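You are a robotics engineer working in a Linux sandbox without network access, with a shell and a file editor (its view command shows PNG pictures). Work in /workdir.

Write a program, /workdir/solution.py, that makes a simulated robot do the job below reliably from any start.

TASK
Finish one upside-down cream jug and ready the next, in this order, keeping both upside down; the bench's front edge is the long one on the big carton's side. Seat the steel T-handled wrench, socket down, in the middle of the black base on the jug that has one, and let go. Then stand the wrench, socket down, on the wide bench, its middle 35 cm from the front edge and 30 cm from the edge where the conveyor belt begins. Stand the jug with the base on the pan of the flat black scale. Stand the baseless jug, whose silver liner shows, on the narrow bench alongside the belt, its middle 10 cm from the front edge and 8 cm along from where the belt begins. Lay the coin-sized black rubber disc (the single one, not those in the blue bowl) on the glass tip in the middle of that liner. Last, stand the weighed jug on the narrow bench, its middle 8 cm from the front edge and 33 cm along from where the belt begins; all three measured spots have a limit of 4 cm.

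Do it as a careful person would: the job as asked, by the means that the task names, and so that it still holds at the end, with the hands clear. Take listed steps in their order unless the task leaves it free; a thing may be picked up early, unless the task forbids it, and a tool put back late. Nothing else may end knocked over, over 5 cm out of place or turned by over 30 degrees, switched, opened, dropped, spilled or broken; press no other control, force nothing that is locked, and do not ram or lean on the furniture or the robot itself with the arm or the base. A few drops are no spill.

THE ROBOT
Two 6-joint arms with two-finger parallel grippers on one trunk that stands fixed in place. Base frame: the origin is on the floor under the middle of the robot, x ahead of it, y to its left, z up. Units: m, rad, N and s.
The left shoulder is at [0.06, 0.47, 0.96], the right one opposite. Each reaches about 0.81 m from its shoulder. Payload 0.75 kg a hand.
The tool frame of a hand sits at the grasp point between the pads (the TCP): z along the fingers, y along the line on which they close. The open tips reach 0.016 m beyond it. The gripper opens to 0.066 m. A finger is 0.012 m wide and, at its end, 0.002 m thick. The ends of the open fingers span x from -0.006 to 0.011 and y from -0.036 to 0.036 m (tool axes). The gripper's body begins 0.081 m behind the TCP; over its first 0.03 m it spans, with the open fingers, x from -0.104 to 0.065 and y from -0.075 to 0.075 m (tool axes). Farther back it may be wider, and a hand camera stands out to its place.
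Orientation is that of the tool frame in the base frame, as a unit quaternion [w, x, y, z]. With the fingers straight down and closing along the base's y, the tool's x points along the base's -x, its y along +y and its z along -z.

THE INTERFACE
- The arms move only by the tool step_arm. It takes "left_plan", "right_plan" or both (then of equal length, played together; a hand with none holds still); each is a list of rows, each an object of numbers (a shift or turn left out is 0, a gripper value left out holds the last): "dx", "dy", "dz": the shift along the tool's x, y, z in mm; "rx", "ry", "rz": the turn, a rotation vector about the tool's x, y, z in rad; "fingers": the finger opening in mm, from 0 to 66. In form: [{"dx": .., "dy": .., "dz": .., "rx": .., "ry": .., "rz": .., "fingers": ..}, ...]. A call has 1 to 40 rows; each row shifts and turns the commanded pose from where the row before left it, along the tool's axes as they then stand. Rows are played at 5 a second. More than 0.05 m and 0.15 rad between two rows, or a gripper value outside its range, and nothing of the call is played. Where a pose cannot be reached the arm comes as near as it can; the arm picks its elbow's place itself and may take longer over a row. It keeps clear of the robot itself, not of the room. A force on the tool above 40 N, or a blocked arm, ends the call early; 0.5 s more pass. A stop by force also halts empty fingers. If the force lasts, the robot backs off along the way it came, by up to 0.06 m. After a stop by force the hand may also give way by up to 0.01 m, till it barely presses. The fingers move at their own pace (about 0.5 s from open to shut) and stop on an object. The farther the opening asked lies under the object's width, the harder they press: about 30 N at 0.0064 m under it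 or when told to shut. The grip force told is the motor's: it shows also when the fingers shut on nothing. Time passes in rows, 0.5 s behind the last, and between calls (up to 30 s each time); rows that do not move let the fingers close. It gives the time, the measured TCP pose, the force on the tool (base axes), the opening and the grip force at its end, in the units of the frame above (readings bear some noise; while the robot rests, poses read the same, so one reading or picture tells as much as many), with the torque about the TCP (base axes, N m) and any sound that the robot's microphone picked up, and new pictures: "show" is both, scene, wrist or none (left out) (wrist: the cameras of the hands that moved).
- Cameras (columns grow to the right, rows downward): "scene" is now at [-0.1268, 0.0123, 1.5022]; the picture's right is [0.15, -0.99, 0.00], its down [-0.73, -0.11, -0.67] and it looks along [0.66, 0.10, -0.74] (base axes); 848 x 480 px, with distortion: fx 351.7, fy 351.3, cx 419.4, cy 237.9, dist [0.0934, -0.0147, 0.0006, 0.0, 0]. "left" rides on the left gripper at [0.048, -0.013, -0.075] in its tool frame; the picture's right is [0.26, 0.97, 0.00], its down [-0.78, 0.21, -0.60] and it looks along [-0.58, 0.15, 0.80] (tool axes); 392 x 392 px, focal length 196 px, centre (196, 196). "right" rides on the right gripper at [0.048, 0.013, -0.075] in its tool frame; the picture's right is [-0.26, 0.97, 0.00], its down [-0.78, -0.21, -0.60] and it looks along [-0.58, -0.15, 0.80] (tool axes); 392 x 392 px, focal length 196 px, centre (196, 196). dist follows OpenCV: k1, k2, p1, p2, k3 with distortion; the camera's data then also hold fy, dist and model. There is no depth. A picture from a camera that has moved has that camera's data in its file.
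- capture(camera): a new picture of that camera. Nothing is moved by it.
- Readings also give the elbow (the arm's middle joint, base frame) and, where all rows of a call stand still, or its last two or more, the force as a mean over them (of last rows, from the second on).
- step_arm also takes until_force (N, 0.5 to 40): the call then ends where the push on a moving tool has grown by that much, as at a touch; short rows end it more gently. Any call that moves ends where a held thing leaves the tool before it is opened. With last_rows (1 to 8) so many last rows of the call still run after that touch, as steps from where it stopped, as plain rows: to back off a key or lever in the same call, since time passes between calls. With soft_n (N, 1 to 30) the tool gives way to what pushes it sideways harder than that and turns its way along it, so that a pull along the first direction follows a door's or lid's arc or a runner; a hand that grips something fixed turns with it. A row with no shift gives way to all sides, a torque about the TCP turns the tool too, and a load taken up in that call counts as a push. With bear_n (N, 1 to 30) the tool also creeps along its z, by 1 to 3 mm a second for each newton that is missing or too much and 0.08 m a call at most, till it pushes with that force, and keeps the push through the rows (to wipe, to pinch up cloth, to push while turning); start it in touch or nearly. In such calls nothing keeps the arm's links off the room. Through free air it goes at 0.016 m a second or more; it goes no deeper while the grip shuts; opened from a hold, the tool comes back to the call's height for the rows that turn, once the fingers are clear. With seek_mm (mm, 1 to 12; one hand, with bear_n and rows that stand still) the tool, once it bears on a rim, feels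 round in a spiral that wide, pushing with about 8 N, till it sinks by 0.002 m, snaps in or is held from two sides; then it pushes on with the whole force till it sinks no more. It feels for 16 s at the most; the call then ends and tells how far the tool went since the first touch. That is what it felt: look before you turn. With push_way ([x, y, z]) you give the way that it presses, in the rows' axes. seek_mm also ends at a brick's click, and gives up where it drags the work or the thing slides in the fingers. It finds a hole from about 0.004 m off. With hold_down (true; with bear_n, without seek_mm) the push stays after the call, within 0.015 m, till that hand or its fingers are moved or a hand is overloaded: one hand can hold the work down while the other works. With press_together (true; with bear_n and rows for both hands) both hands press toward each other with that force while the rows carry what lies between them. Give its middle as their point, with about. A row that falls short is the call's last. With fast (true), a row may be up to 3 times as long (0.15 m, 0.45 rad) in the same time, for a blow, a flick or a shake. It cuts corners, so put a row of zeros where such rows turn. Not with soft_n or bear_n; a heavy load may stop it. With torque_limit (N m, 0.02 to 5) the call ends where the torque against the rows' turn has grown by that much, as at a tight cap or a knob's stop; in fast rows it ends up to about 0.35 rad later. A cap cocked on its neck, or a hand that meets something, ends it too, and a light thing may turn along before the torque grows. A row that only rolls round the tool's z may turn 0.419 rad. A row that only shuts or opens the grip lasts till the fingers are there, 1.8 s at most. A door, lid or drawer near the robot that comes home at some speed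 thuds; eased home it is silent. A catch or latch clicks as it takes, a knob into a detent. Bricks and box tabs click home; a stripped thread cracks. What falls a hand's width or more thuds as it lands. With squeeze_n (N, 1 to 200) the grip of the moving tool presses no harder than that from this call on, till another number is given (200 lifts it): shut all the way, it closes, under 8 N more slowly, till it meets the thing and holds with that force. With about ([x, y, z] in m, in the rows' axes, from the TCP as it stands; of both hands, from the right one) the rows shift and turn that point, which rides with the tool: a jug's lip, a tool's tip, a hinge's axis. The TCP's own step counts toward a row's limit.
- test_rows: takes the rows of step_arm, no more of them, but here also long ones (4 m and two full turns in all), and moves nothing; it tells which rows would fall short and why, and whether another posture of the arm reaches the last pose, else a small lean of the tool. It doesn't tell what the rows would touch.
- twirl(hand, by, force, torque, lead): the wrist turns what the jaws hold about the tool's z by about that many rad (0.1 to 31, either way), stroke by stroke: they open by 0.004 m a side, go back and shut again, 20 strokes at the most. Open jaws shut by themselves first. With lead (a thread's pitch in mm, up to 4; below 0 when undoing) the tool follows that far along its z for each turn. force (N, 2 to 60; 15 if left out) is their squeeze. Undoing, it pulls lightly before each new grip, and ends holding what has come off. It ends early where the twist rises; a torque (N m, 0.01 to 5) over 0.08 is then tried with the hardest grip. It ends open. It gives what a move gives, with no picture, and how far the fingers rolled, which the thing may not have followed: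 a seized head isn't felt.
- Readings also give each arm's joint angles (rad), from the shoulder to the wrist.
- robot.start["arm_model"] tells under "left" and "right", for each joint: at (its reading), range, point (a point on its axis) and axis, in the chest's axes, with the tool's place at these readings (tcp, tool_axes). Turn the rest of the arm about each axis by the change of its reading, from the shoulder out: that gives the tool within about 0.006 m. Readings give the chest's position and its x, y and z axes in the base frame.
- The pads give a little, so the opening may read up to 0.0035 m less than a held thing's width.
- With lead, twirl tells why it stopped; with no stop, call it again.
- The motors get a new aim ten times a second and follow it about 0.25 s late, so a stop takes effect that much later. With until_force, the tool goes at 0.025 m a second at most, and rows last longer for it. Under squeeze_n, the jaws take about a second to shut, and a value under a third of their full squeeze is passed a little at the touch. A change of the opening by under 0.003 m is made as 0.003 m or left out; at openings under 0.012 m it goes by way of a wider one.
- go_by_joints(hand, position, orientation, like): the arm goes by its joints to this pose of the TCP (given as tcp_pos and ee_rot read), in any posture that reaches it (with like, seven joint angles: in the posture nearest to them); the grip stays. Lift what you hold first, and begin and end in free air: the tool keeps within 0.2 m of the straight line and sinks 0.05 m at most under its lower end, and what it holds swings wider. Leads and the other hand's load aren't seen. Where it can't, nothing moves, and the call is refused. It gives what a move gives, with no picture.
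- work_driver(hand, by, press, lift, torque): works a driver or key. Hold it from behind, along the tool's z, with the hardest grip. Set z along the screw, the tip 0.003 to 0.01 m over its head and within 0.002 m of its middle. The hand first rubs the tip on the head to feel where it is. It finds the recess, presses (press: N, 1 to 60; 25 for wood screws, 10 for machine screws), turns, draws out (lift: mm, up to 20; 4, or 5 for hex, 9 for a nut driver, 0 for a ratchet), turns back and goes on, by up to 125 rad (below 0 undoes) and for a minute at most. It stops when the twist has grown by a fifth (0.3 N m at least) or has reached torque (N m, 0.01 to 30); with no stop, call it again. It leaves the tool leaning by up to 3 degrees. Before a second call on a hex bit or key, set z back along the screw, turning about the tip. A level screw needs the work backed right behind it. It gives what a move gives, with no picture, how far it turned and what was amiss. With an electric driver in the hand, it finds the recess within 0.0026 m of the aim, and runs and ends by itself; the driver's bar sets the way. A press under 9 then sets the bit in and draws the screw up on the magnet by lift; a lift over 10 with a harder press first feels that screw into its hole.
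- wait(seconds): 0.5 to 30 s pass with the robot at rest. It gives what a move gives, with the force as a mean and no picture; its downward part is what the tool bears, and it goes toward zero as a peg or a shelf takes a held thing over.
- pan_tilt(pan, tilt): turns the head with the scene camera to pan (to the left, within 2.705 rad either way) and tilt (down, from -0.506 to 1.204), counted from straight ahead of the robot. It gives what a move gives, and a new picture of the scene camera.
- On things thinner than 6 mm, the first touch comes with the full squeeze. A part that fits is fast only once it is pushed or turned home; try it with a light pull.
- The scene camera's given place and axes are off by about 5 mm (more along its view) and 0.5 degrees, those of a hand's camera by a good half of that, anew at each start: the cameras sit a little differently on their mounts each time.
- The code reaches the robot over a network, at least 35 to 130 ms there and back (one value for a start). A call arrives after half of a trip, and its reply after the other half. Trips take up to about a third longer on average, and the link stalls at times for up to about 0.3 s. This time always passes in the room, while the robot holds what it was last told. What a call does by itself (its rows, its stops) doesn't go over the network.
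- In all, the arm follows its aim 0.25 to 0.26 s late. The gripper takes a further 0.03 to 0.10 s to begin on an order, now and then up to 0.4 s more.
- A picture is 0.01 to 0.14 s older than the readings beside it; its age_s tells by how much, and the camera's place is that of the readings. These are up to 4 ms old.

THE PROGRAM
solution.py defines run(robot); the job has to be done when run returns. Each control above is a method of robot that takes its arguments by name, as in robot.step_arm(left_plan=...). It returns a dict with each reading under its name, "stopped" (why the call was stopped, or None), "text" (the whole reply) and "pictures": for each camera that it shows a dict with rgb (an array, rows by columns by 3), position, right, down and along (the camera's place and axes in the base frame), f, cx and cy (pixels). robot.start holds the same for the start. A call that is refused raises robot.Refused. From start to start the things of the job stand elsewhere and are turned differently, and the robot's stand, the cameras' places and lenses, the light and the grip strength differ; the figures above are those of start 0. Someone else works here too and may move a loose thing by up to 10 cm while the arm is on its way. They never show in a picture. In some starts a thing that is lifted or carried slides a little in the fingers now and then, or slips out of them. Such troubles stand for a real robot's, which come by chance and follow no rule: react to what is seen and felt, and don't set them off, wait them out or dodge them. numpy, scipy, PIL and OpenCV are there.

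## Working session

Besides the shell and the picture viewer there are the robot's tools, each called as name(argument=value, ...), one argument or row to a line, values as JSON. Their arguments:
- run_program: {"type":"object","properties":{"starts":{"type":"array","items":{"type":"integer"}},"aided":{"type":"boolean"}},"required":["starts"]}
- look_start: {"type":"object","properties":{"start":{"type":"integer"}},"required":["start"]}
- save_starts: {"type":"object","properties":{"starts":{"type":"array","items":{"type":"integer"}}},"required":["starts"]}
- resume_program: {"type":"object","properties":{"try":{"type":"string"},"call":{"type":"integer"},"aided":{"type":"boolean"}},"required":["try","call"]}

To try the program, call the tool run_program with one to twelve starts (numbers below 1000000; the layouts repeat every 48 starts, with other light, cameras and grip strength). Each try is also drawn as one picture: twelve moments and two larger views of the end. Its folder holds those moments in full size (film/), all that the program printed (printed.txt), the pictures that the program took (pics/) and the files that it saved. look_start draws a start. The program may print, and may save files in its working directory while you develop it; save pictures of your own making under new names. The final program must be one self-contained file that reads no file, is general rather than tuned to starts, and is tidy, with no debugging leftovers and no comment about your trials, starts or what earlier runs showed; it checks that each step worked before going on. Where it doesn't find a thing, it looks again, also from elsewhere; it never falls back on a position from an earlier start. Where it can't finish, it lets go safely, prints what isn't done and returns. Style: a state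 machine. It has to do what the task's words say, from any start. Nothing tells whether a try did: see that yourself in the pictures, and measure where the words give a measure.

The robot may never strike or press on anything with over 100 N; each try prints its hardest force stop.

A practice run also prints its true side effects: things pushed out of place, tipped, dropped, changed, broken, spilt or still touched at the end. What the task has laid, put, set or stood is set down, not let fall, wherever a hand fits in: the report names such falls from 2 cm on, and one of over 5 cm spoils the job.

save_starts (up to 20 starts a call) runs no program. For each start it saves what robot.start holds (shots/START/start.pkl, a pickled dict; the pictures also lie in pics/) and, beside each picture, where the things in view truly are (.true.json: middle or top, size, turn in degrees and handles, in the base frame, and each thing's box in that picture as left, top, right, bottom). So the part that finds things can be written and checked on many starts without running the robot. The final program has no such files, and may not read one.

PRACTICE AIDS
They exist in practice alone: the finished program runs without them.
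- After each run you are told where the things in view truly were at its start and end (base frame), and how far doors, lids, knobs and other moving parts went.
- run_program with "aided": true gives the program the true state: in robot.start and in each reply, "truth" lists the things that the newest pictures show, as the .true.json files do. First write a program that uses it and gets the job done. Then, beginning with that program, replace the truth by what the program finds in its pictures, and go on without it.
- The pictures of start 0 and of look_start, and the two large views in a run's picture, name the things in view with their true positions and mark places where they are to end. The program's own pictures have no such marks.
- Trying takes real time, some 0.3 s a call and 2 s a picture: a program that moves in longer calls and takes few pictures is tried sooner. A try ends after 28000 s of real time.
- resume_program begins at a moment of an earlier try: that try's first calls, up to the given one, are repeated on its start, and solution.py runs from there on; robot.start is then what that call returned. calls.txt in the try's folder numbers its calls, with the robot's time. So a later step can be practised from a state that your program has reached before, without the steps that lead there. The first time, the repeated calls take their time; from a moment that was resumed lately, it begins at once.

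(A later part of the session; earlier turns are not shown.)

View /workdir/view/a.png

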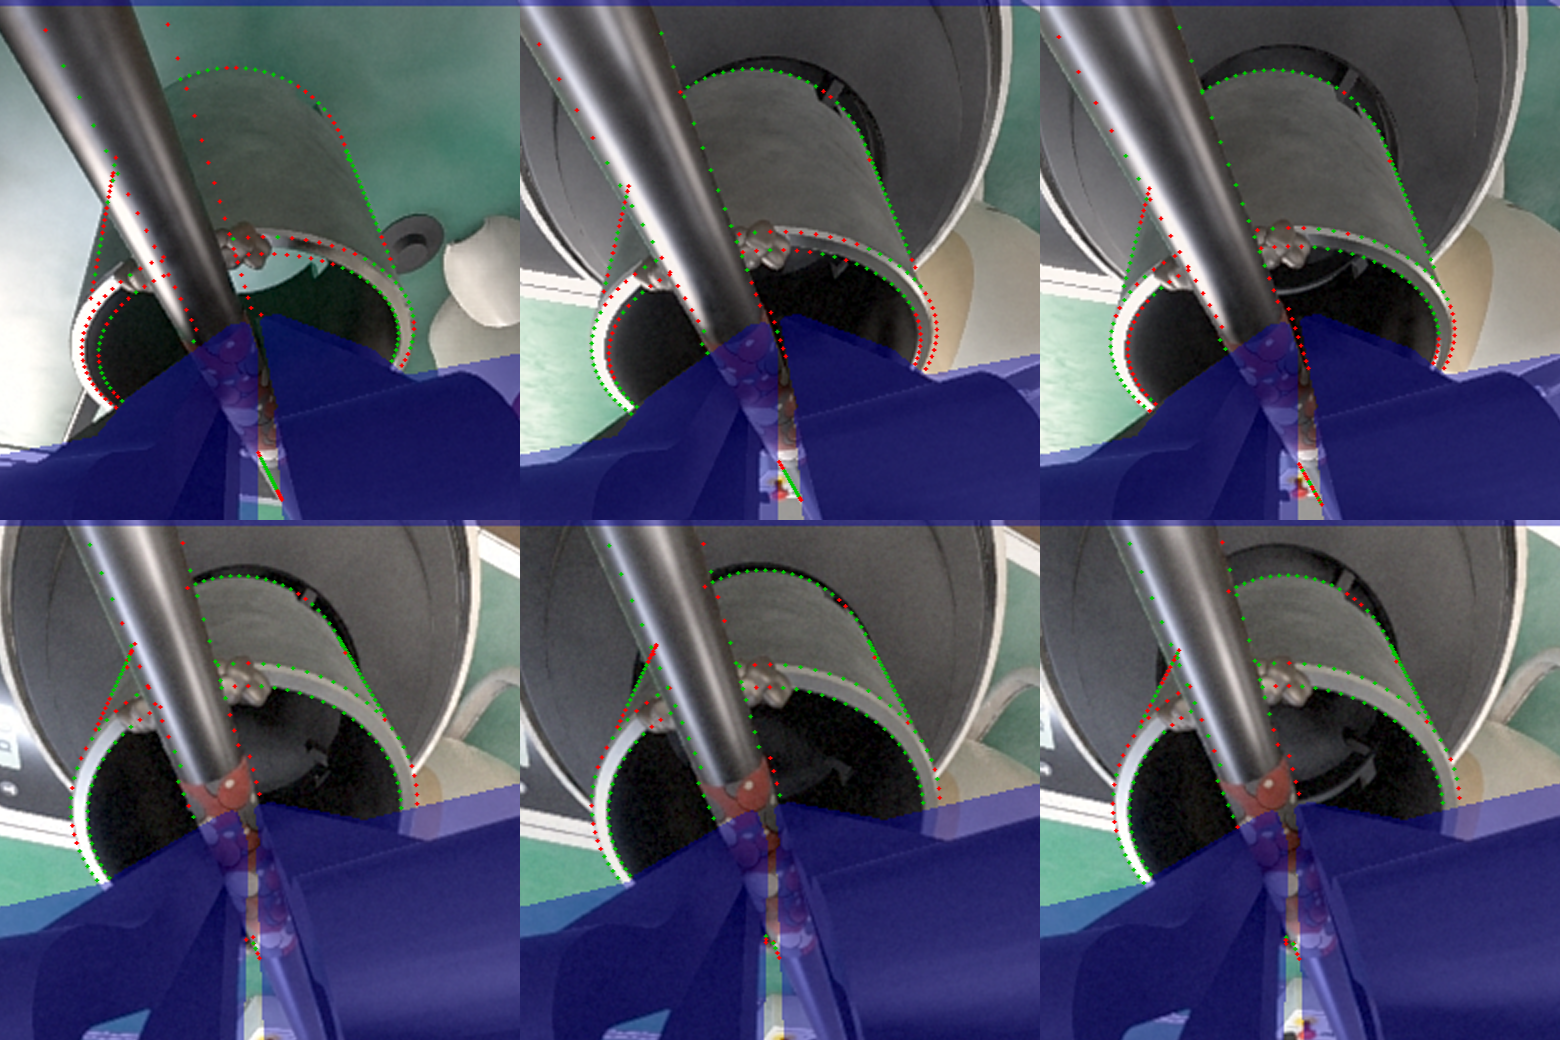

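```bash
cd /workdir && wc -l src/*.py && cat src/p0*.py src/p1*.py
```

```text
   97 src/p0_head.py
  348 src/p1_shapes.py
  228 src/p2_vision.py
  281 src/p3_arm.py
   62 src/p4_holds.py
  304 src/p5_cell.py
  262 src/p6_job.py
 1582 total
"""Finishes one upside-down jug and readies the next, as a state machine.

The head camera finds the bench and the things. A hand's own camera then measures each thing
against the fingers before it is taken, and every step is checked before the next one begins.
"""
from contextlib import suppress
from copy import copy
from itertools import groupby, product
from typing import NamedTuple

import cv2
import numpy as np
from scipy.spatial.transform import Rotation

# ---------------------------------------------------------------- geometry

AHEAD, LEFT, UP = np.eye(3)


class Trouble(Exception):
    """A step did not work; the state machine looks again and retries."""


class Refusal(Trouble):
    """The robot did not take a call, and nothing has moved."""


def unit(v):
    return v / np.maximum(np.linalg.norm(v, axis=-1, keepdims=True), 1e-12)


def length(v):
    return np.linalg.norm(v, axis=-1)


def wrap(angle, period=2 * np.pi):
    return (angle + period / 2) % period - period / 2


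def turn(vector):
    return cv2.Rodrigues(np.asarray(vector, float))[0]


def turn_of(R):
    return Rotation.from_matrix(R).as_rotvec()


def heading(angle):
    return np.stack([np.cos(angle), np.sin(angle), np.zeros_like(angle, float)], -1)


def bearing(v):
    return np.arctan2(v[1], v[0])


def grid(*axes):
    return np.stack(np.meshgrid(*axes, indexing="ij"), -1).reshape(-1, len(axes))


class Pose(NamedTuple):
    p: np.ndarray
    R: np.ndarray

    def __matmul__(self, other):
        return Pose(self.p + self.R @ other.p, self.R @ other.R)

    def inverse(self):
        return Pose(-self.R.T @ self.p, self.R.T)

    def put(self, points):
        return points @ self.R.T + self.p

    def local(self, points):
        return (points - self.p) @ self.R

    def shifted(self, by):
        return Pose(self.p + by, self.R)

    def turned(self, by, about):
        R = turn(by)
        return Pose(about + R @ (self.p - about), R @ self.R)

    def yaw(self):
        return bearing(self.R[:, 0])

    def tilt(self):
        """The turn that has taken the z axis away from the vertical."""
        return unit(np.cross(UP, self.R[:, 2])) * np.arccos(np.clip(self.R[2, 2], -1, 1))


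def upright(p, yaw=0.0):
    return Pose(np.array(p, float), turn(yaw * UP))


def fingers_down(p, yaw, lean):
    """Fingers down, leaning forward toward the heading yaw and closing across it; the camera is behind."""
    return Pose(np.array(p, float), turn(yaw * UP) @ turn((np.pi - lean) * LEFT))


# ---------------------------------------------------------------- the things' shapes
# An outline is a table of rows: point, tangent, outward direction, and how the logarithms of red,
# green and blue change on the way out.

CREAM, BRIGHT, DARK, ANY = (-1.2, 0.0, 0.9), (-0.6, -0.4, 0.0), (0.3, 0.7, 0.0), (0.0, 0.0, 0.0)
ON_GREEN = (-0.6, 1.0, 0.0)
NO_OUTLINE = np.zeros((0, 12))


def rows_of(points, tangents, outward, contrast):
    return np.hstack([np.broadcast_to(part, (len(points), np.shape(part)[-1]))
                      for part in (points, tangents, outward, contrast)])


def circle(radius, z, count, contrast):
    out = heading(np.linspace(0, 2 * np.pi, count, endpoint=False))
    return rows_of(radius * out + z * UP, np.cross(UP, out), out, contrast)


def segment(a, b, outward, count, contrast):
    return rows_of(np.linspace(a, b, count), unit(np.subtract(b, a)), outward, contrast)


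def rectangle(middle, half_x, half_y, rounding, count, contrast):
    sides = [(s * AHEAD, half_x, LEFT * (half_y - rounding)) for s in (1, -1)]
    sides += [(s * LEFT, half_y, AHEAD * (half_x - rounding)) for s in (1, -1)]
    return np.vstack([segment(middle + out * half - span, middle + out * half + span, out, count, contrast)
                      for out, half, span in sides])


def flanks(z, radius, eye, contrast):
    """The two side lines of an upright body of revolution, as seen from the eye."""
    slope = np.gradient(radius, z)
    cosine = (radius + slope * (eye[2] - z)) / length(eye[:2])
    keep = np.tile(np.abs(cosine) < 0.97, 2)
    half = np.arccos(np.clip(cosine, -1, 1))
    out = heading(bearing(eye) + np.r_[half, -half])
    points = np.tile(radius, 2)[:, None] * out + np.tile(z, 2)[:, None] * UP
    normal = out - np.tile(slope, 2)[:, None] * UP
    return rows_of(points, unit(np.cross(normal, eye - points)), normal, contrast)[keep]


def tube(path, half_width, half_depth, eye, contrast):
    """The two side lines of a bar whose path lies in the x-z plane; its width lies along y."""
    along = unit(np.gradient(path, axis=0))
    across, out = np.cross(along, LEFT), unit(np.cross(along, eye - path))
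    wide, deep = half_width * out[:, 1:2], half_depth * (out * across).sum(1, keepdims=True)
    reach = (half_width * wide * LEFT + half_depth * deep * across) / np.hypot(wide, deep)
    return np.vstack([rows_of(path + s * reach, along, s * out, contrast) for s in (1, -1)])


def egg(middle, half_axes, eye, count, contrast):
    """The outline of an ellipsoid."""
    sight = (eye - middle) / half_axes
    first, angles = unit(np.cross(sight, [0.6, 0.8, 0.0])), np.linspace(0, 2 * np.pi, count, endpoint=False)[:, None]
    out = np.cos(angles) * first + np.sin(angles) * np.cross(unit(sight), first)
    points = sight / (sight @ sight) + out * np.sqrt(max(1 - 1 / (sight @ sight), 0))
    return rows_of(middle + points * half_axes, unit(np.cross(sight, out) * half_axes), unit(points / half_axes), contrast)


def cylinder_gap(points, radius, low, high):
    side, end = length(points[..., :2]) - radius, np.maximum(points[..., 2] - high, low - points[..., 2])
    return np.where((side > 0) & (end > 0), np.hypot(side, end), np.maximum(side, end))


class Shape:
    """A thing in its own frame: the origin is under its axis, on what it stands on."""

    top = 0.0                  # height of the part that is seen best
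    symmetry = 2 * np.pi       # the turn after which it looks the same
    middle = np.zeros(3)       # the point that is put on a measured spot
    least_share = 0.45         # of its outline in view that must lie on edges of the picture
    least_count = 35           # of such points

    def flare(self, eye):
        """By how much a thin bright rim seems wider on each side."""
        return 0.002 * min(length(eye - self.top * UP), 0.4)

    def dense(self, count, eye):
        """The number of points on a line: more of them from close by, where only a part is in view."""
        return int(count * np.clip(0.3 / length(eye - self.top * UP), 1, 2.5))

    def round_outline(self, eye):
        return NO_OUTLINE

    def turning_outline(self, eye):
        return NO_OUTLINE

    def hulls(self, eye):
        """Sets of points whose hulls together cover it."""
        return [self.round_outline(eye)[:, :3], self.turning_outline(eye)[:, :3]]

    def gap(self, points):
        """Distance to the surface, below zero inside."""
        return np.ones(points.shape[:-1])

    def room(self, points):
        """The same, for keeping clear of it."""
        return self.gap(points)

    def has_colour(self, view, pose):
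        return True

    def outline(self, eye, round_part=True, turning_part=True):
        """The rows that the thing does not hide itself."""
        rows = np.vstack([self.round_outline(eye) if round_part else NO_OUTLINE,
                          self.turning_outline(eye) if turning_part else NO_OUTLINE])
        steps = np.minimum(length(eye - rows[:, :3]), 0.25)[:, None] * np.linspace(0.1, 1, 36) ** 2
        sight = rows[:, None, :3] + unit(eye - rows[:, :3])[:, None] * steps[..., None]
        return rows[self.gap(sight).min(1, initial=1) > -0.0006]


class Jug(Shape):
    """Upside down, with its handle toward x and its spout opposite."""

    top = 0.242
    middle = 0.0125 * AHEAD    # halfway between the axis and the middle with the handle counted in
    RIM, BORE = 0.0763, 0.0739
    HEIGHTS = np.array([0.02, 0.06, 0.11, 0.16, 0.20, 0.242])
    RADII = np.array([0.0485, 0.0603, 0.0713, 0.0756, 0.0773, 0.0777])
    HANDLE = np.array([[0.086, 0, 0.197], [0.100, 0, 0.190], [0.111, 0, 0.170], [0.118, 0, 0.140], [0.122, 0, 0.110],
                       [0.120, 0, 0.080], [0.113, 0, 0.051], [0.104, 0, 0.037], [0.082, 0, 0.035]])
    HANDLE_SIZE = np.array([0.0114, 0.0057])
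    SPOUT = np.array([[-0.050, 0, 0.028], [-0.060, 0, 0.015]])
    SPOUT_SIZE = 0.017

    def radius(self, z):
        return np.interp(z, self.HEIGHTS, self.RADII)

    def round_outline(self, eye):
        z = np.linspace(0.03, 0.232, 22)
        wall = np.interp(length(eye[:2]), [0.07, 0.12], [0.0, 0.0013])    # from the side, the wall shows past the rim
        rim = circle(self.RIM + wall + self.flare(eye), self.top, self.dense(60, eye), CREAM)
        return np.vstack([flanks(z, self.radius(z), eye, CREAM), rim[rim[:, 6:9] @ eye < self.RIM]])

    def handle(self, eye):
        path = np.vstack([np.linspace(a, b, 3, endpoint=False) for a, b in zip(self.HANDLE, self.HANDLE[1:])])
        return tube(path, *self.HANDLE_SIZE, eye, CREAM)

    def spout(self, eye):
        end = egg(self.SPOUT[1], self.SPOUT_SIZE, eye, 20, CREAM)
        return np.vstack([tube(np.linspace(*self.SPOUT, 5), self.SPOUT_SIZE, self.SPOUT_SIZE, eye, CREAM),
                          end[end[:, 6:9] @ unit(self.SPOUT[1] - self.SPOUT[0]) > 0.15]])

    def turning_outline(self, eye):
        """Handle and spout, less what runs along the body's outline; before the body they are cream on cream."""
        rows = np.vstack([self.handle(eye), self.spout(eye)])
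        sight = rows[:, None, :3] + unit(eye - rows[:, :3])[:, None] * np.linspace(-0.2, 0.25, 46)[:, None]
        passes = Jug.gap(self, sight).min(1)
        rows[passes < 0, 9:] = ANY
        return rows[np.abs(passes) > 0.006]

    def hulls(self, eye):
        return [part(eye)[:, :3] for part in (self.round_outline, self.handle, self.spout)]

    def gap(self, points):
        return cylinder_gap(points, self.radius(points[..., 2]) - 0.0005, 0.0, self.top)

    def room(self, points):
        return np.minimum(self.gap(points), length(points[..., None, :] - self.HANDLE).min(-1) - 0.015)

    def skin(self):
        rings = [circle(radius, z, 20, ANY)[:, :3] for radius, z in zip(self.RADII, self.HEIGHTS)]
        return np.vstack(rings + [self.HANDLE + 0.008 * AHEAD])

    def darkness(self, view, pose):
        """How much darker the top's middle is than the body."""
        eye = pose.local(view.pose.p)
        body = circle(0.0755, self.top, 40, ANY)[:, :3]
        if length(eye[:2]) > 0.2:
            body = 0.077 * heading(bearing(eye) + np.linspace(-0.8, 0.8, 15)) + 0.2 * UP
        return view.colour(pose.put(body))[0] - view.colour(pose.put(circle(0.052, self.top, 40, ANY)[:, :3]))[0]


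class BasedJug(Jug):
    SEAT, LIP = 0.244, 0.0095  # the height of the floor in the base's middle, and of the ring over it
    RING, RECESS, CROWN = 0.061, 0.0371, 0.2532
    LUG_HALF, LUG_TOP = 0.0019, 0.2522

    def round_outline(self, eye):
        return np.vstack([super().round_outline(eye), circle(self.RECESS, self.CROWN, self.dense(32, eye), ANY),
                          circle(self.BORE - self.flare(eye), self.top, self.dense(70, eye), DARK)])

    def turning_outline(self, eye):
        lugs = [segment(0.029 * out + side, 0.0352 * out + side, side - self.LUG_TOP * UP, 5, BRIGHT)
                for out in heading(np.arange(4) * np.pi / 2)
                for side in np.outer([1, -1], self.LUG_HALF * np.cross(UP, out)) + self.LUG_TOP * UP]
        return np.vstack([super().turning_outline(eye), *lugs[:8 * (length(eye - self.top * UP) < 0.3)]])

    def gap(self, points):
        return np.minimum(super().gap(points), cylinder_gap(points, self.RING, 0.2, self.CROWN - 0.001))

    def has_colour(self, view, pose):
        return self.darkness(view, pose) > 0.4


class BaselessJug(Jug):
    SEAT, LIP = 0.223, 0.007   # the height of the liner's dome, and of the glass tip over it
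    LINER = np.array([0.0635, 0.0635, 0.042])

    def round_outline(self, eye):
        bore = circle(self.BORE - self.flare(eye), self.top, self.dense(40, eye), ANY)
        return np.vstack([super().round_outline(eye), bore])

    def liner(self, eye):
        """The dome's outline, as far as it shows through the opening."""
        rows = egg((self.SEAT - self.LINER[2]) * UP, self.LINER, eye, self.dense(36, eye), ANY)
        opening = rows[:, :3] + (eye - rows[:, :3]) * (self.top - rows[:, 2:3]) / (eye[2] - rows[:, 2:3])
        return rows[(length(opening[:, :2]) < self.BORE - 0.004) & (rows[:, 2] > 0.185)]

    def outline(self, eye, round_part=True, turning_part=True):
        near = round_part and length(eye - self.top * UP) < 0.35
        return np.vstack([super().outline(eye, round_part, turning_part), self.liner(eye) if near else NO_OUTLINE])

    def has_colour(self, view, pose):
        return self.darkness(view, pose) < 0.9


class Wrench(Shape):
    """Socket down, with its rod along x."""

    top = 0.06
    symmetry = np.pi
    leanings = [0.07, 0.15]    # beside its seat
    OUTER, INNER, RIM_HEIGHT = 0.035, 0.0323, 0.0604
    ROD_HEIGHT, ROD_HALF, ROD_RADIUS, TAPE_RADIUS = 0.0663, 0.11, 0.0048, 0.0061

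    def round_outline(self, eye):
        count, z = self.dense(40, eye), np.linspace(0.006, 0.05, self.dense(8, eye))
        return np.vstack([circle(self.OUTER + self.flare(eye), self.RIM_HEIGHT, count, BRIGHT),
                          circle(self.INNER - self.flare(eye), self.RIM_HEIGHT, count, DARK),
                          flanks(z, np.full(len(z), self.OUTER), eye, ANY), circle(self.OUTER, 0.0, count, ANY)])

    def rod(self, count):
        return np.linspace(-1, 1, count)[:, None] * (self.ROD_HALF - 0.004) * AHEAD + self.ROD_HEIGHT * UP

    def turning_outline(self, eye):
        rod = self.rod(self.dense(36, eye))
        radius = np.where(np.abs(rod[:, :1]) < 0.024, self.TAPE_RADIUS, self.ROD_RADIUS)
        return tube(rod, radius, radius, eye, ANY)

    def hulls(self, eye):
        rod = self.rod(23)[:, None] + np.roll(circle(self.ROD_RADIUS, 0.0, 8, ANY)[:, :3], 1, 1)
        return [self.round_outline(eye)[:, :3], rod.reshape(-1, 3)]

    def gap(self, points):
        on_rod = np.clip(points[..., :1], -self.ROD_HALF, self.ROD_HALF) * AHEAD + self.ROD_HEIGHT * UP
        return np.minimum(cylinder_gap(points, self.OUTER, 0.0, self.top), length(points - on_rod) - self.ROD_RADIUS)

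    def skin(self):
        return np.vstack([self.rod(11)] + [circle(self.OUTER, z, 12, ANY)[:, :3] for z in (0.0, self.top)])


class Disc(Shape):
    top = 0.002
    symmetry = 0.0
    least_share, least_count = 0.7, 12
    leanings = [0.45]          # beside its seat
    RADIUS, EDGE, KNOB, HEIGHT = 0.0145, 0.0015, 0.0055, 0.008

    def round_outline(self, eye):
        rim = circle(self.RADIUS, 0.0, self.dense(32, eye), DARK)
        rim[rim[:, 6:9] @ eye < 0, 2] = self.EDGE
        knob = circle(self.KNOB, self.HEIGHT, 20, DARK)
        return np.vstack([rim, knob[(knob[:, 6:9] @ eye > 0) & (length(eye) < 0.2)] * np.repeat([1, 0], [9, 3])])

    def skin(self):
        return circle(self.RADIUS, 0.0, 6, ANY)[:, :3]

    def has_colour(self, view, pose):
        """Black and not green, with brighter things all round it."""
        own = view.colour(pose.put(np.vstack([circle(r, self.top, 16, ANY)[:, :3] for r in (0.005, 0.01)])))
        around = view.colours(pose.put(np.vstack([circle(r, 0.0, 24, ANY)[:, :3] for r in (0.021, 0.03)])))
        return len(around) > 15 and np.mean(around[:, 1] > own[1] + 0.3) > 0.75 and own[1] - own[0] < 0.25


class Stack(Shape):
    """The tall pile of spare bases, which the hands must keep off."""

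    top = 0.19
    symmetry = 0.0
    RADIUS = 0.072

    def round_outline(self, eye):
        rim = circle(self.RADIUS, self.top, 40, DARK)
        return np.vstack([flanks(np.linspace(0.01, 0.18, 20), np.full(20, self.RADIUS), eye, DARK),
                          rim[rim[:, 6:9] @ eye < self.RADIUS], circle(self.RADIUS, 0.0, 40, DARK)])

    def gap(self, points):
        return cylinder_gap(points, self.RADIUS, 0.0, self.top)


class Scale(Shape):
    """Its display lies toward -y."""

    top = 0.018
    middle = np.array([0.0, 0.018, 0.0])
    HALF = np.array([0.085, 0.11])
    DISPLAY = np.array([0.016, -0.087, 0.019, 0.0135])

    def turning_outline(self, eye):
        return np.vstack([rectangle(self.top * UP, *self.HALF, 0.015, 20, ON_GREEN),
                          rectangle(np.r_[self.DISPLAY[:2], self.top], *self.DISPLAY[2:], 0.003, 4, BRIGHT)])

    def room(self, points):
        return np.max(np.abs(points) - [*self.HALF, self.top], -1)


class Bench(Shape):
    """The origin is where the front edge meets the line at which the belt begins; x points inward."""

    least_share = 0.4
    WHITE, GREY = (1.0, -0.3, 0.0), (-0.9, 1.0, 0.0)

    def turning_outline(self, eye):
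        return np.vstack([segment((0.012, -0.5, 0), (0.012, 0.5, 0), -AHEAD, 50, self.WHITE),
                          segment((0.0, -0.5, 0), (0.0, 0.5, 0), -AHEAD, 25, BRIGHT),
                          segment((0.42, 0.0, 0), (0.9, 0.0, 0), LEFT, 35, self.GREY),
                          segment((0.42, -0.016, 0), (0.9, -0.016, 0), -LEFT, 35, self.GREY),
                          segment((0.346, -0.2, 0), (0.346, -0.01, 0), -AHEAD, 12, BRIGHT),
                          segment((0.391, -0.2, 0), (0.391, -0.025, 0), AHEAD, 12, BRIGHT)])


class Fingers(Shape):
    """In the tool's frame. The y of a point on a finger is counted from its pad."""

    EDGES = np.array([[[0.0, -0.2, 18.1], [-20.7, 5.5, -37.5]],
                      [[7.9, 0.8, 17.9], [12.2, 10.4, -3.5]],
                      [[5.8, 0.2, 15.6], [2.2, 0.1, 15.4]]]) / 1000
    BLADE = np.array([[8, -0.5, 16], [0, -0.5, 16], [8, 2.5, 16], [0, 2.5, 16], [15.5, 17, -18], [13, 2, -18],
                      [-25, 6, -48], [-25, 30, -48], [15, 25, -40], [15, 4, -40]]) / 1000
    KNUCKLE = np.array([[x, y, z] for x, z in ((-22, -50), (-22, -70), (20, -32), (27, -42), (27, -70))
                        for y in (4, 60)]) / 1000

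    def __init__(self, opening):
        self.opening = opening

    def both(self, points):
        return [(points + self.opening / 2 * LEFT) * [1, side, 1] for side in (1, -1)]

    def turning_outline(self, eye):
        return np.vstack([segment(*edge, out, count, DARK) for edges, side in zip(self.both(self.EDGES), (1, -1))
                          for edge, out, count in zip(edges, (-side * LEFT, side * LEFT + UP, UP), (30, 16, 6))])

    def hulls(self, eye):
        return self.both(self.BLADE) + self.both(self.KNUCKLE)
```

```bash
cd /workdir && cat src/p2*.py
```

```text
# ---------------------------------------------------------------- seeing

def camera_of(picture):
    u, _, vt = np.linalg.svd(np.array([picture["right"], picture["down"], picture["along"]], float).T)
    return Pose(np.array(picture["position"], float), u @ vt)


class View:
    """A picture with its camera, whose axes are the picture's right, its down and the line of sight."""

    def __init__(self, picture, pose=None):
        self.pose = pose or camera_of(picture)
        self.focal = np.array([picture["f"], picture.get("fy", picture["f"])], float)
        self.centre = np.array([picture["cx"], picture["cy"]], float) - 0.5
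        self.distortion = np.array(picture.get("dist", np.zeros(5)), float)
        self.rgb = picture["rgb"]
        self.image = np.log(cv2.GaussianBlur(picture["rgb"].astype(np.float32), (0, 0), 0.7) + 12)
        soft = cv2.GaussianBlur(self.image, (0, 0), 1.1)
        self.slopes = [cv2.Sobel(soft, cv2.CV_32F, *way, scale=0.125) for way in ((1, 0), (0, 1))]
        self.free = np.pad(np.ones(np.subtract(self.image.shape[:2], 6), np.uint8), 3)

    def project(self, points):
        q = self.pose.local(points)
        depth = np.maximum(q[..., 2], 1e-3)
        x, y = q[..., 0] / depth, q[..., 1] / depth
        if self.distortion.any():
            k1, k2, p1, p2, k3 = self.distortion
            r2 = np.minimum(x * x + y * y, 3.0)
            g = 1 + r2 * (k1 + r2 * (k2 + r2 * k3))
            x, y = x * g + 2 * p1 * x * y + p2 * (r2 + 2 * x * x), y * g + p1 * (r2 + 2 * y * y) + 2 * p2 * x * y
        return np.stack([x, y], -1) * self.focal + self.centre

    def sample(self, image, pixels):
        flat = np.clip(pixels, -1e4, 1e4).astype(np.float32).reshape(-1, 2)
        sheet = np.pad(flat, ((0, 512 - len(flat) % 512), (0, 0))).reshape(-1, 512, 2)
        values = cv2.remap(image, sheet, None, cv2.INTER_LINEAR).reshape((-1,) + image.shape[2:])
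        return values[:len(flat)].reshape(pixels.shape[:-1] + image.shape[2:])

    def sees(self, pixels):
        return self.sample(self.free, pixels) > 0

    def colours(self, points):
        """Logarithms of red, green and blue at those of the points that are in view."""
        pixels = self.project(points)
        return self.sample(self.image, pixels)[self.sees(pixels)]

    def colour(self, points):
        values = self.colours(points)
        return np.median(values, 0) if len(values) else np.full(3, np.nan)

    def hide(self, points):
        """Takes the hull of the points out of the part of the picture that is looked at."""
        points = points[self.pose.local(points)[:, 2] > 0.004]
        if len(points) > 2:
            hull = cv2.convexHull(np.clip(self.project(points), -3000, 3000).round().astype(np.int32))
            cv2.fillPoly(self.free, [hull], 0)
            cv2.polylines(self.free, [hull], True, 0, 4)

    def without(self, *things):
        """This view less what the given (shape, pose) pairs cover."""
        view = copy(self)
        view.free = self.free.copy()
        for shape, pose in things:
            for points in shape.hulls(pose.local(self.pose.p)):
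                view.hide(pose.put(points))
        return view

    def lay(self, rows, pose):
        """Pixels of an outline, and its outward normals in the picture."""
        points = pose.put(rows[:, :3])
        pixels = self.project(points)
        along = self.project(points + 1e-4 * rows[:, 3:6] @ pose.R.T) - pixels
        outward = self.project(points + 1e-4 * rows[:, 6:9] @ pose.R.T) - pixels
        normals = unit(along[:, ::-1] * [1, -1])
        return pixels, normals * np.where((normals * outward).sum(1) < 0, -1, 1)[:, None]

    def match(self, rows, pose, shifts):
        """For each shift of the pose, a score for the outline's points lying on slopes of their kind."""
        normals = self.lay(rows, pose)[1]
        pixels = self.project(pose.put(rows[:, :3]) + shifts[:, None])
        right, down = (self.sample(slope, pixels) for slope in self.slopes)
        across = step_of(right * normals[:, :1] + down * normals[:, 1:], rows[:, 9:])
        along = step_of(right * normals[:, 1:] - down * normals[:, :1], rows[:, 9:])
        return ((np.clip((across - np.abs(along)) / 0.04, -0.3, 1) - 0.25) * self.sees(pixels)).sum(1)

    def edges(self, pixels, normals, contrast, reach):
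        """How far along each normal the best edge of its kind lies, and how much it is to be trusted."""
        steps = np.arange(-reach - 1, reach + 1.01, 0.5)
        at = pixels[:, None] + normals[:, None] * steps[:, None]
        values, seen = self.sample(self.image, at), self.sees(at)
        slope = step_of(values[:, 2:] - values[:, :-2], contrast[:, None]) * (seen[:, 2:] & seen[:, :-2])
        before, here, after, offsets = slope[:, :-2], slope[:, 1:-1], slope[:, 2:], steps[2:-2]
        peaks = np.where((here >= after) & (here > before) & seen[:, 4:] & seen[:, :-4], np.maximum(here, 0), 0)
        best = np.argmax(np.sqrt(peaks) * (1 - 0.5 * (offsets / reach) ** 2), 1)
        a, b, c, peak = (part[np.arange(len(pixels)), best] for part in (before, here, after, peaks))
        between = np.clip(0.25 * (a - c) / np.minimum(a - 2 * b + c, -1e-6), -0.5, 0.5)
        return offsets[best] + between, np.clip(peak / 0.04 - 0.5, 0, 1) * self.sees(pixels)


def step_of(change, contrast):
    """The size of a change of colour, counted with its sign where a kind of contrast is expected."""
    signed, size = np.einsum("...i,...i", change, contrast), np.sqrt(np.einsum("...i,...i", change, change))
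    return np.where(contrast.any(-1), signed, 0.5 * size)


class Sighting(NamedTuple):
    pose: Pose
    share: float    # of the outline in view that lies on edges
    count: int      # points of the outline that lie on edges

    def merit(self):
        """Points on edges count for a sighting, the other points in view against it."""
        return self.count * (1.6 - 0.6 / max(self.share, 0.01))


def fit(view, shape, pose, spread, expected=None, reaches=(6, 4, 2.5, 2, 1.5)):
    """Moves the pose till the outline lies on the picture's edges.

    spread: how far it may lie from the expected pose, as shifts of the shape's top and as turns."""
    expected, spread, top = expected or pose, np.array(spread, float), shape.top * UP
    for reach in reaches:
        rows = shape.outline(pose.local(view.pose.p))
        pixels, normals = view.lay(rows, pose)
        offsets, trust = view.edges(pixels, normals, rows[:, 9:], reach)
        targets = pixels + normals * offsets[:, None]
        for _ in range(3):
            points, pivot = pose.put(rows[:, :3]), pose.put(top)
            pixels = view.project(points)
            miss = ((targets - pixels) * normals).sum(1)
            pull = np.stack([((view.project(points + 1e-5 * e) - pixels) * normals).sum(1) * 1e5 for e in np.eye(3)], 1)
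            J = np.hstack([pull, np.cross(points - pivot, pull)]) * spread
            weight = trust / (1 + (miss / max(0.5, reach / 4)) ** 2)
            off = np.r_[pivot - expected.put(top), turn_of(pose.R @ expected.R.T)] / spread
            step = spread * np.linalg.solve(J.T @ (J * weight[:, None]) + np.eye(6), J.T @ (weight * miss) - off)
            pose = pose.turned(step[3:], pivot).shifted(step[:3])
    count = int(((trust > 0.5) & (np.abs(miss) < 0.9)).sum())
    return Sighting(pose, count / max(view.sees(pixels).sum(), 1), count)


def shows(view, shape, seen):
    return seen.share >= shape.least_share and seen.count >= shape.least_count and shape.has_colour(view, seen.pose)


def search(view, shape, near, extent, turns, most):
    """The poses that suit the picture best: up to extent (x, y, z) from near, turned by one of the turns."""
    step = 2.5 * length(near.put(shape.top * UP) - view.pose.p) / view.focal[0]
    tiles = np.ceil(np.array(extent[:2]) / 0.04).astype(int)
    half = np.r_[extent[:2] / tiles, extent[2]]
    shifts = grid(*[np.linspace(-h, h, 2 * int(h / s + 0.5) + 1) * (h > s / 2) for h, s in zip(half, (step, step, 2 * step))])
    rough = []
    for middle in grid(*[h * np.arange(1 - n, n, 2) for h, n in zip(half, (*tiles, 1))]):
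        pose = near.shifted(middle)
        scores = view.match(shape.outline(pose.local(view.pose.p), turning_part=False), pose, shifts)
        rough.append((scores.max(), pose, scores))
    found, is_round = [], len(shape.round_outline(AHEAD + UP)) > 0
    for best, pose, scores in sorted(rough, key=lambda tile: -tile[0])[:2 * most if is_round else None]:
        good = np.argsort(-scores)[:12 if is_round else None]
        for angle in turns:
            turned = pose.turned(angle * UP, pose.p)
            rows = shape.outline(turned.local(view.pose.p), round_part=False)
            total = scores[good] + view.match(rows, turned, shifts[good])
            found.append((total.max(), turned.shifted(shifts[good[total.argmax()]])))
    poses = []
    for _, pose in sorted(found, key=lambda item: -item[0]):
        if len(poses) < most and all(length(pose.p - other.p) > 3 * step or abs(wrap(pose.yaw() - other.yaw())) > 0.5
                                     for other in poses):
            poses.append(pose)
    return poses


def find(view, shape, near, extent, spread, swing=0.12, most=3):
    """The best sighting of the shape up to extent from near and turned by up to swing, or None."""
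    swing, best = min(swing, shape.symmetry / 2), None
    turns = np.linspace(-swing, swing, 2 * int(swing / (0.04 if swing < 0.5 else 0.09)) + 1)
    for pose in search(view, shape, near, np.array(extent, float), turns, most):
        expected = Pose(np.r_[pose.p[:2], near.p[2]], pose.R)
        seen = fit(view, shape, pose, spread, expected)
        if shows(view, shape, seen) and (not best or seen.merit() > best.merit()):
            best = seen
    return best


def find_held(view, shape, tool, last):
    """The best sighting of a thing that may have slid or swung between the pads since its last pose."""
    spread = [0.004, 0.004, 0.004, 0.06, 0.06, 0.015]
    unmoved = fit(view, shape, last, spread)
    if unmoved.share > 0.8:
        return unmoved
    shifts, tried = grid(np.linspace(-0.015, 0.015, 21), [0.0], np.linspace(-0.006, 0.015, 12)) @ tool.R.T, []
    level = unit(np.cross(tool.R[:, 1], UP))
    for swing, roll in grid(np.linspace(-0.24, 0.24, 9), np.linspace(-0.12, 0.12, 7)):
        pose = last.turned(swing * tool.R[:, 1] + roll * level, tool.p)
        scores = view.match(shape.outline(pose.local(view.pose.p), turning_part=False), pose, shifts)
        tried.append((scores.max(), pose.shifted(shifts[scores.argmax()])))
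    starts = [pose for _, pose in sorted(tried, key=lambda item: -item[0])[:10]]
    best = max([unmoved] + [fit(view, shape, pose, spread) for pose in starts], key=Sighting.merit)
    if isinstance(shape, Jug):
        spun = [best.pose @ upright(np.zeros(3), by) for by in np.linspace(-0.24, 0.24, 8)]
        best = max([best] + [fit(view, shape, pose, spread, reaches=(3, 2, 1.5)) for pose in spun], key=Sighting.merit)
    return best


def find_resting(view, shape, seat):
    """The best sighting of a thing that lies in its seat, or beside it and leaning."""
    spread, tried = [0.003, 0.003, 0.003, 0.06, 0.06, 0.04], []
    shifts = grid(*[np.linspace(-0.012, 0.012, 17)] * 2, [0.0, 0.004, 0.008])
    for lean, toward in [(0.0, 0.0), *grid(shape.leanings, np.arange(8) * np.pi / 4)]:
        pose = seat.turned(lean * heading(toward), seat.p)
        scores = view.match(shape.outline(pose.local(view.pose.p)), pose, shifts)
        tried.append((scores.max(), pose.shifted(shifts[scores.argmax()])))
    starts = [seat] + [pose for _, pose in sorted(tried, key=lambda item: -item[0])[:5]]
    return max((fit(view, shape, pose, spread, reaches=(3, 2.5, 2, 1.5)) for pose in starts), key=Sighting.merit)


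def measure_mount(pictures, stated, opening):
    """Where a hand's camera truly sits in the tool's frame, from the dark fingers in its pictures, or None."""
    view = View(dict(pictures[-1], rgb=np.max([picture["rgb"] for picture in pictures], 0)), stated)
    fingers, home = Fingers(opening), upright(np.zeros(3))
    rows, shifts = fingers.turning_outline(None), grid(*[np.arange(-10, 11) / 1000] * 3)
    rows = rows[rows[:, 2] > 0.0]
    grey, normals = cv2.GaussianBlur(view.image.mean(2), (0, 0), 1.3), view.lay(rows, home)[1]
    pixels = view.project(rows[:, :3] + shifts[:, None])
    outside = np.minimum(view.sample(grey, pixels + 2 * normals), view.sample(grey, pixels + 6 * normals))
    rough = home.shifted(shifts[(outside - view.sample(grey, pixels - 2 * normals)).sum(1).argmax()])
    seen = fit(view, fingers, rough, [0.003] * 3 + [0.005] * 3, home, reaches=(3, 2.5, 2))
    return seen.pose.inverse() @ stated if seen.share > 0.7 else None
```

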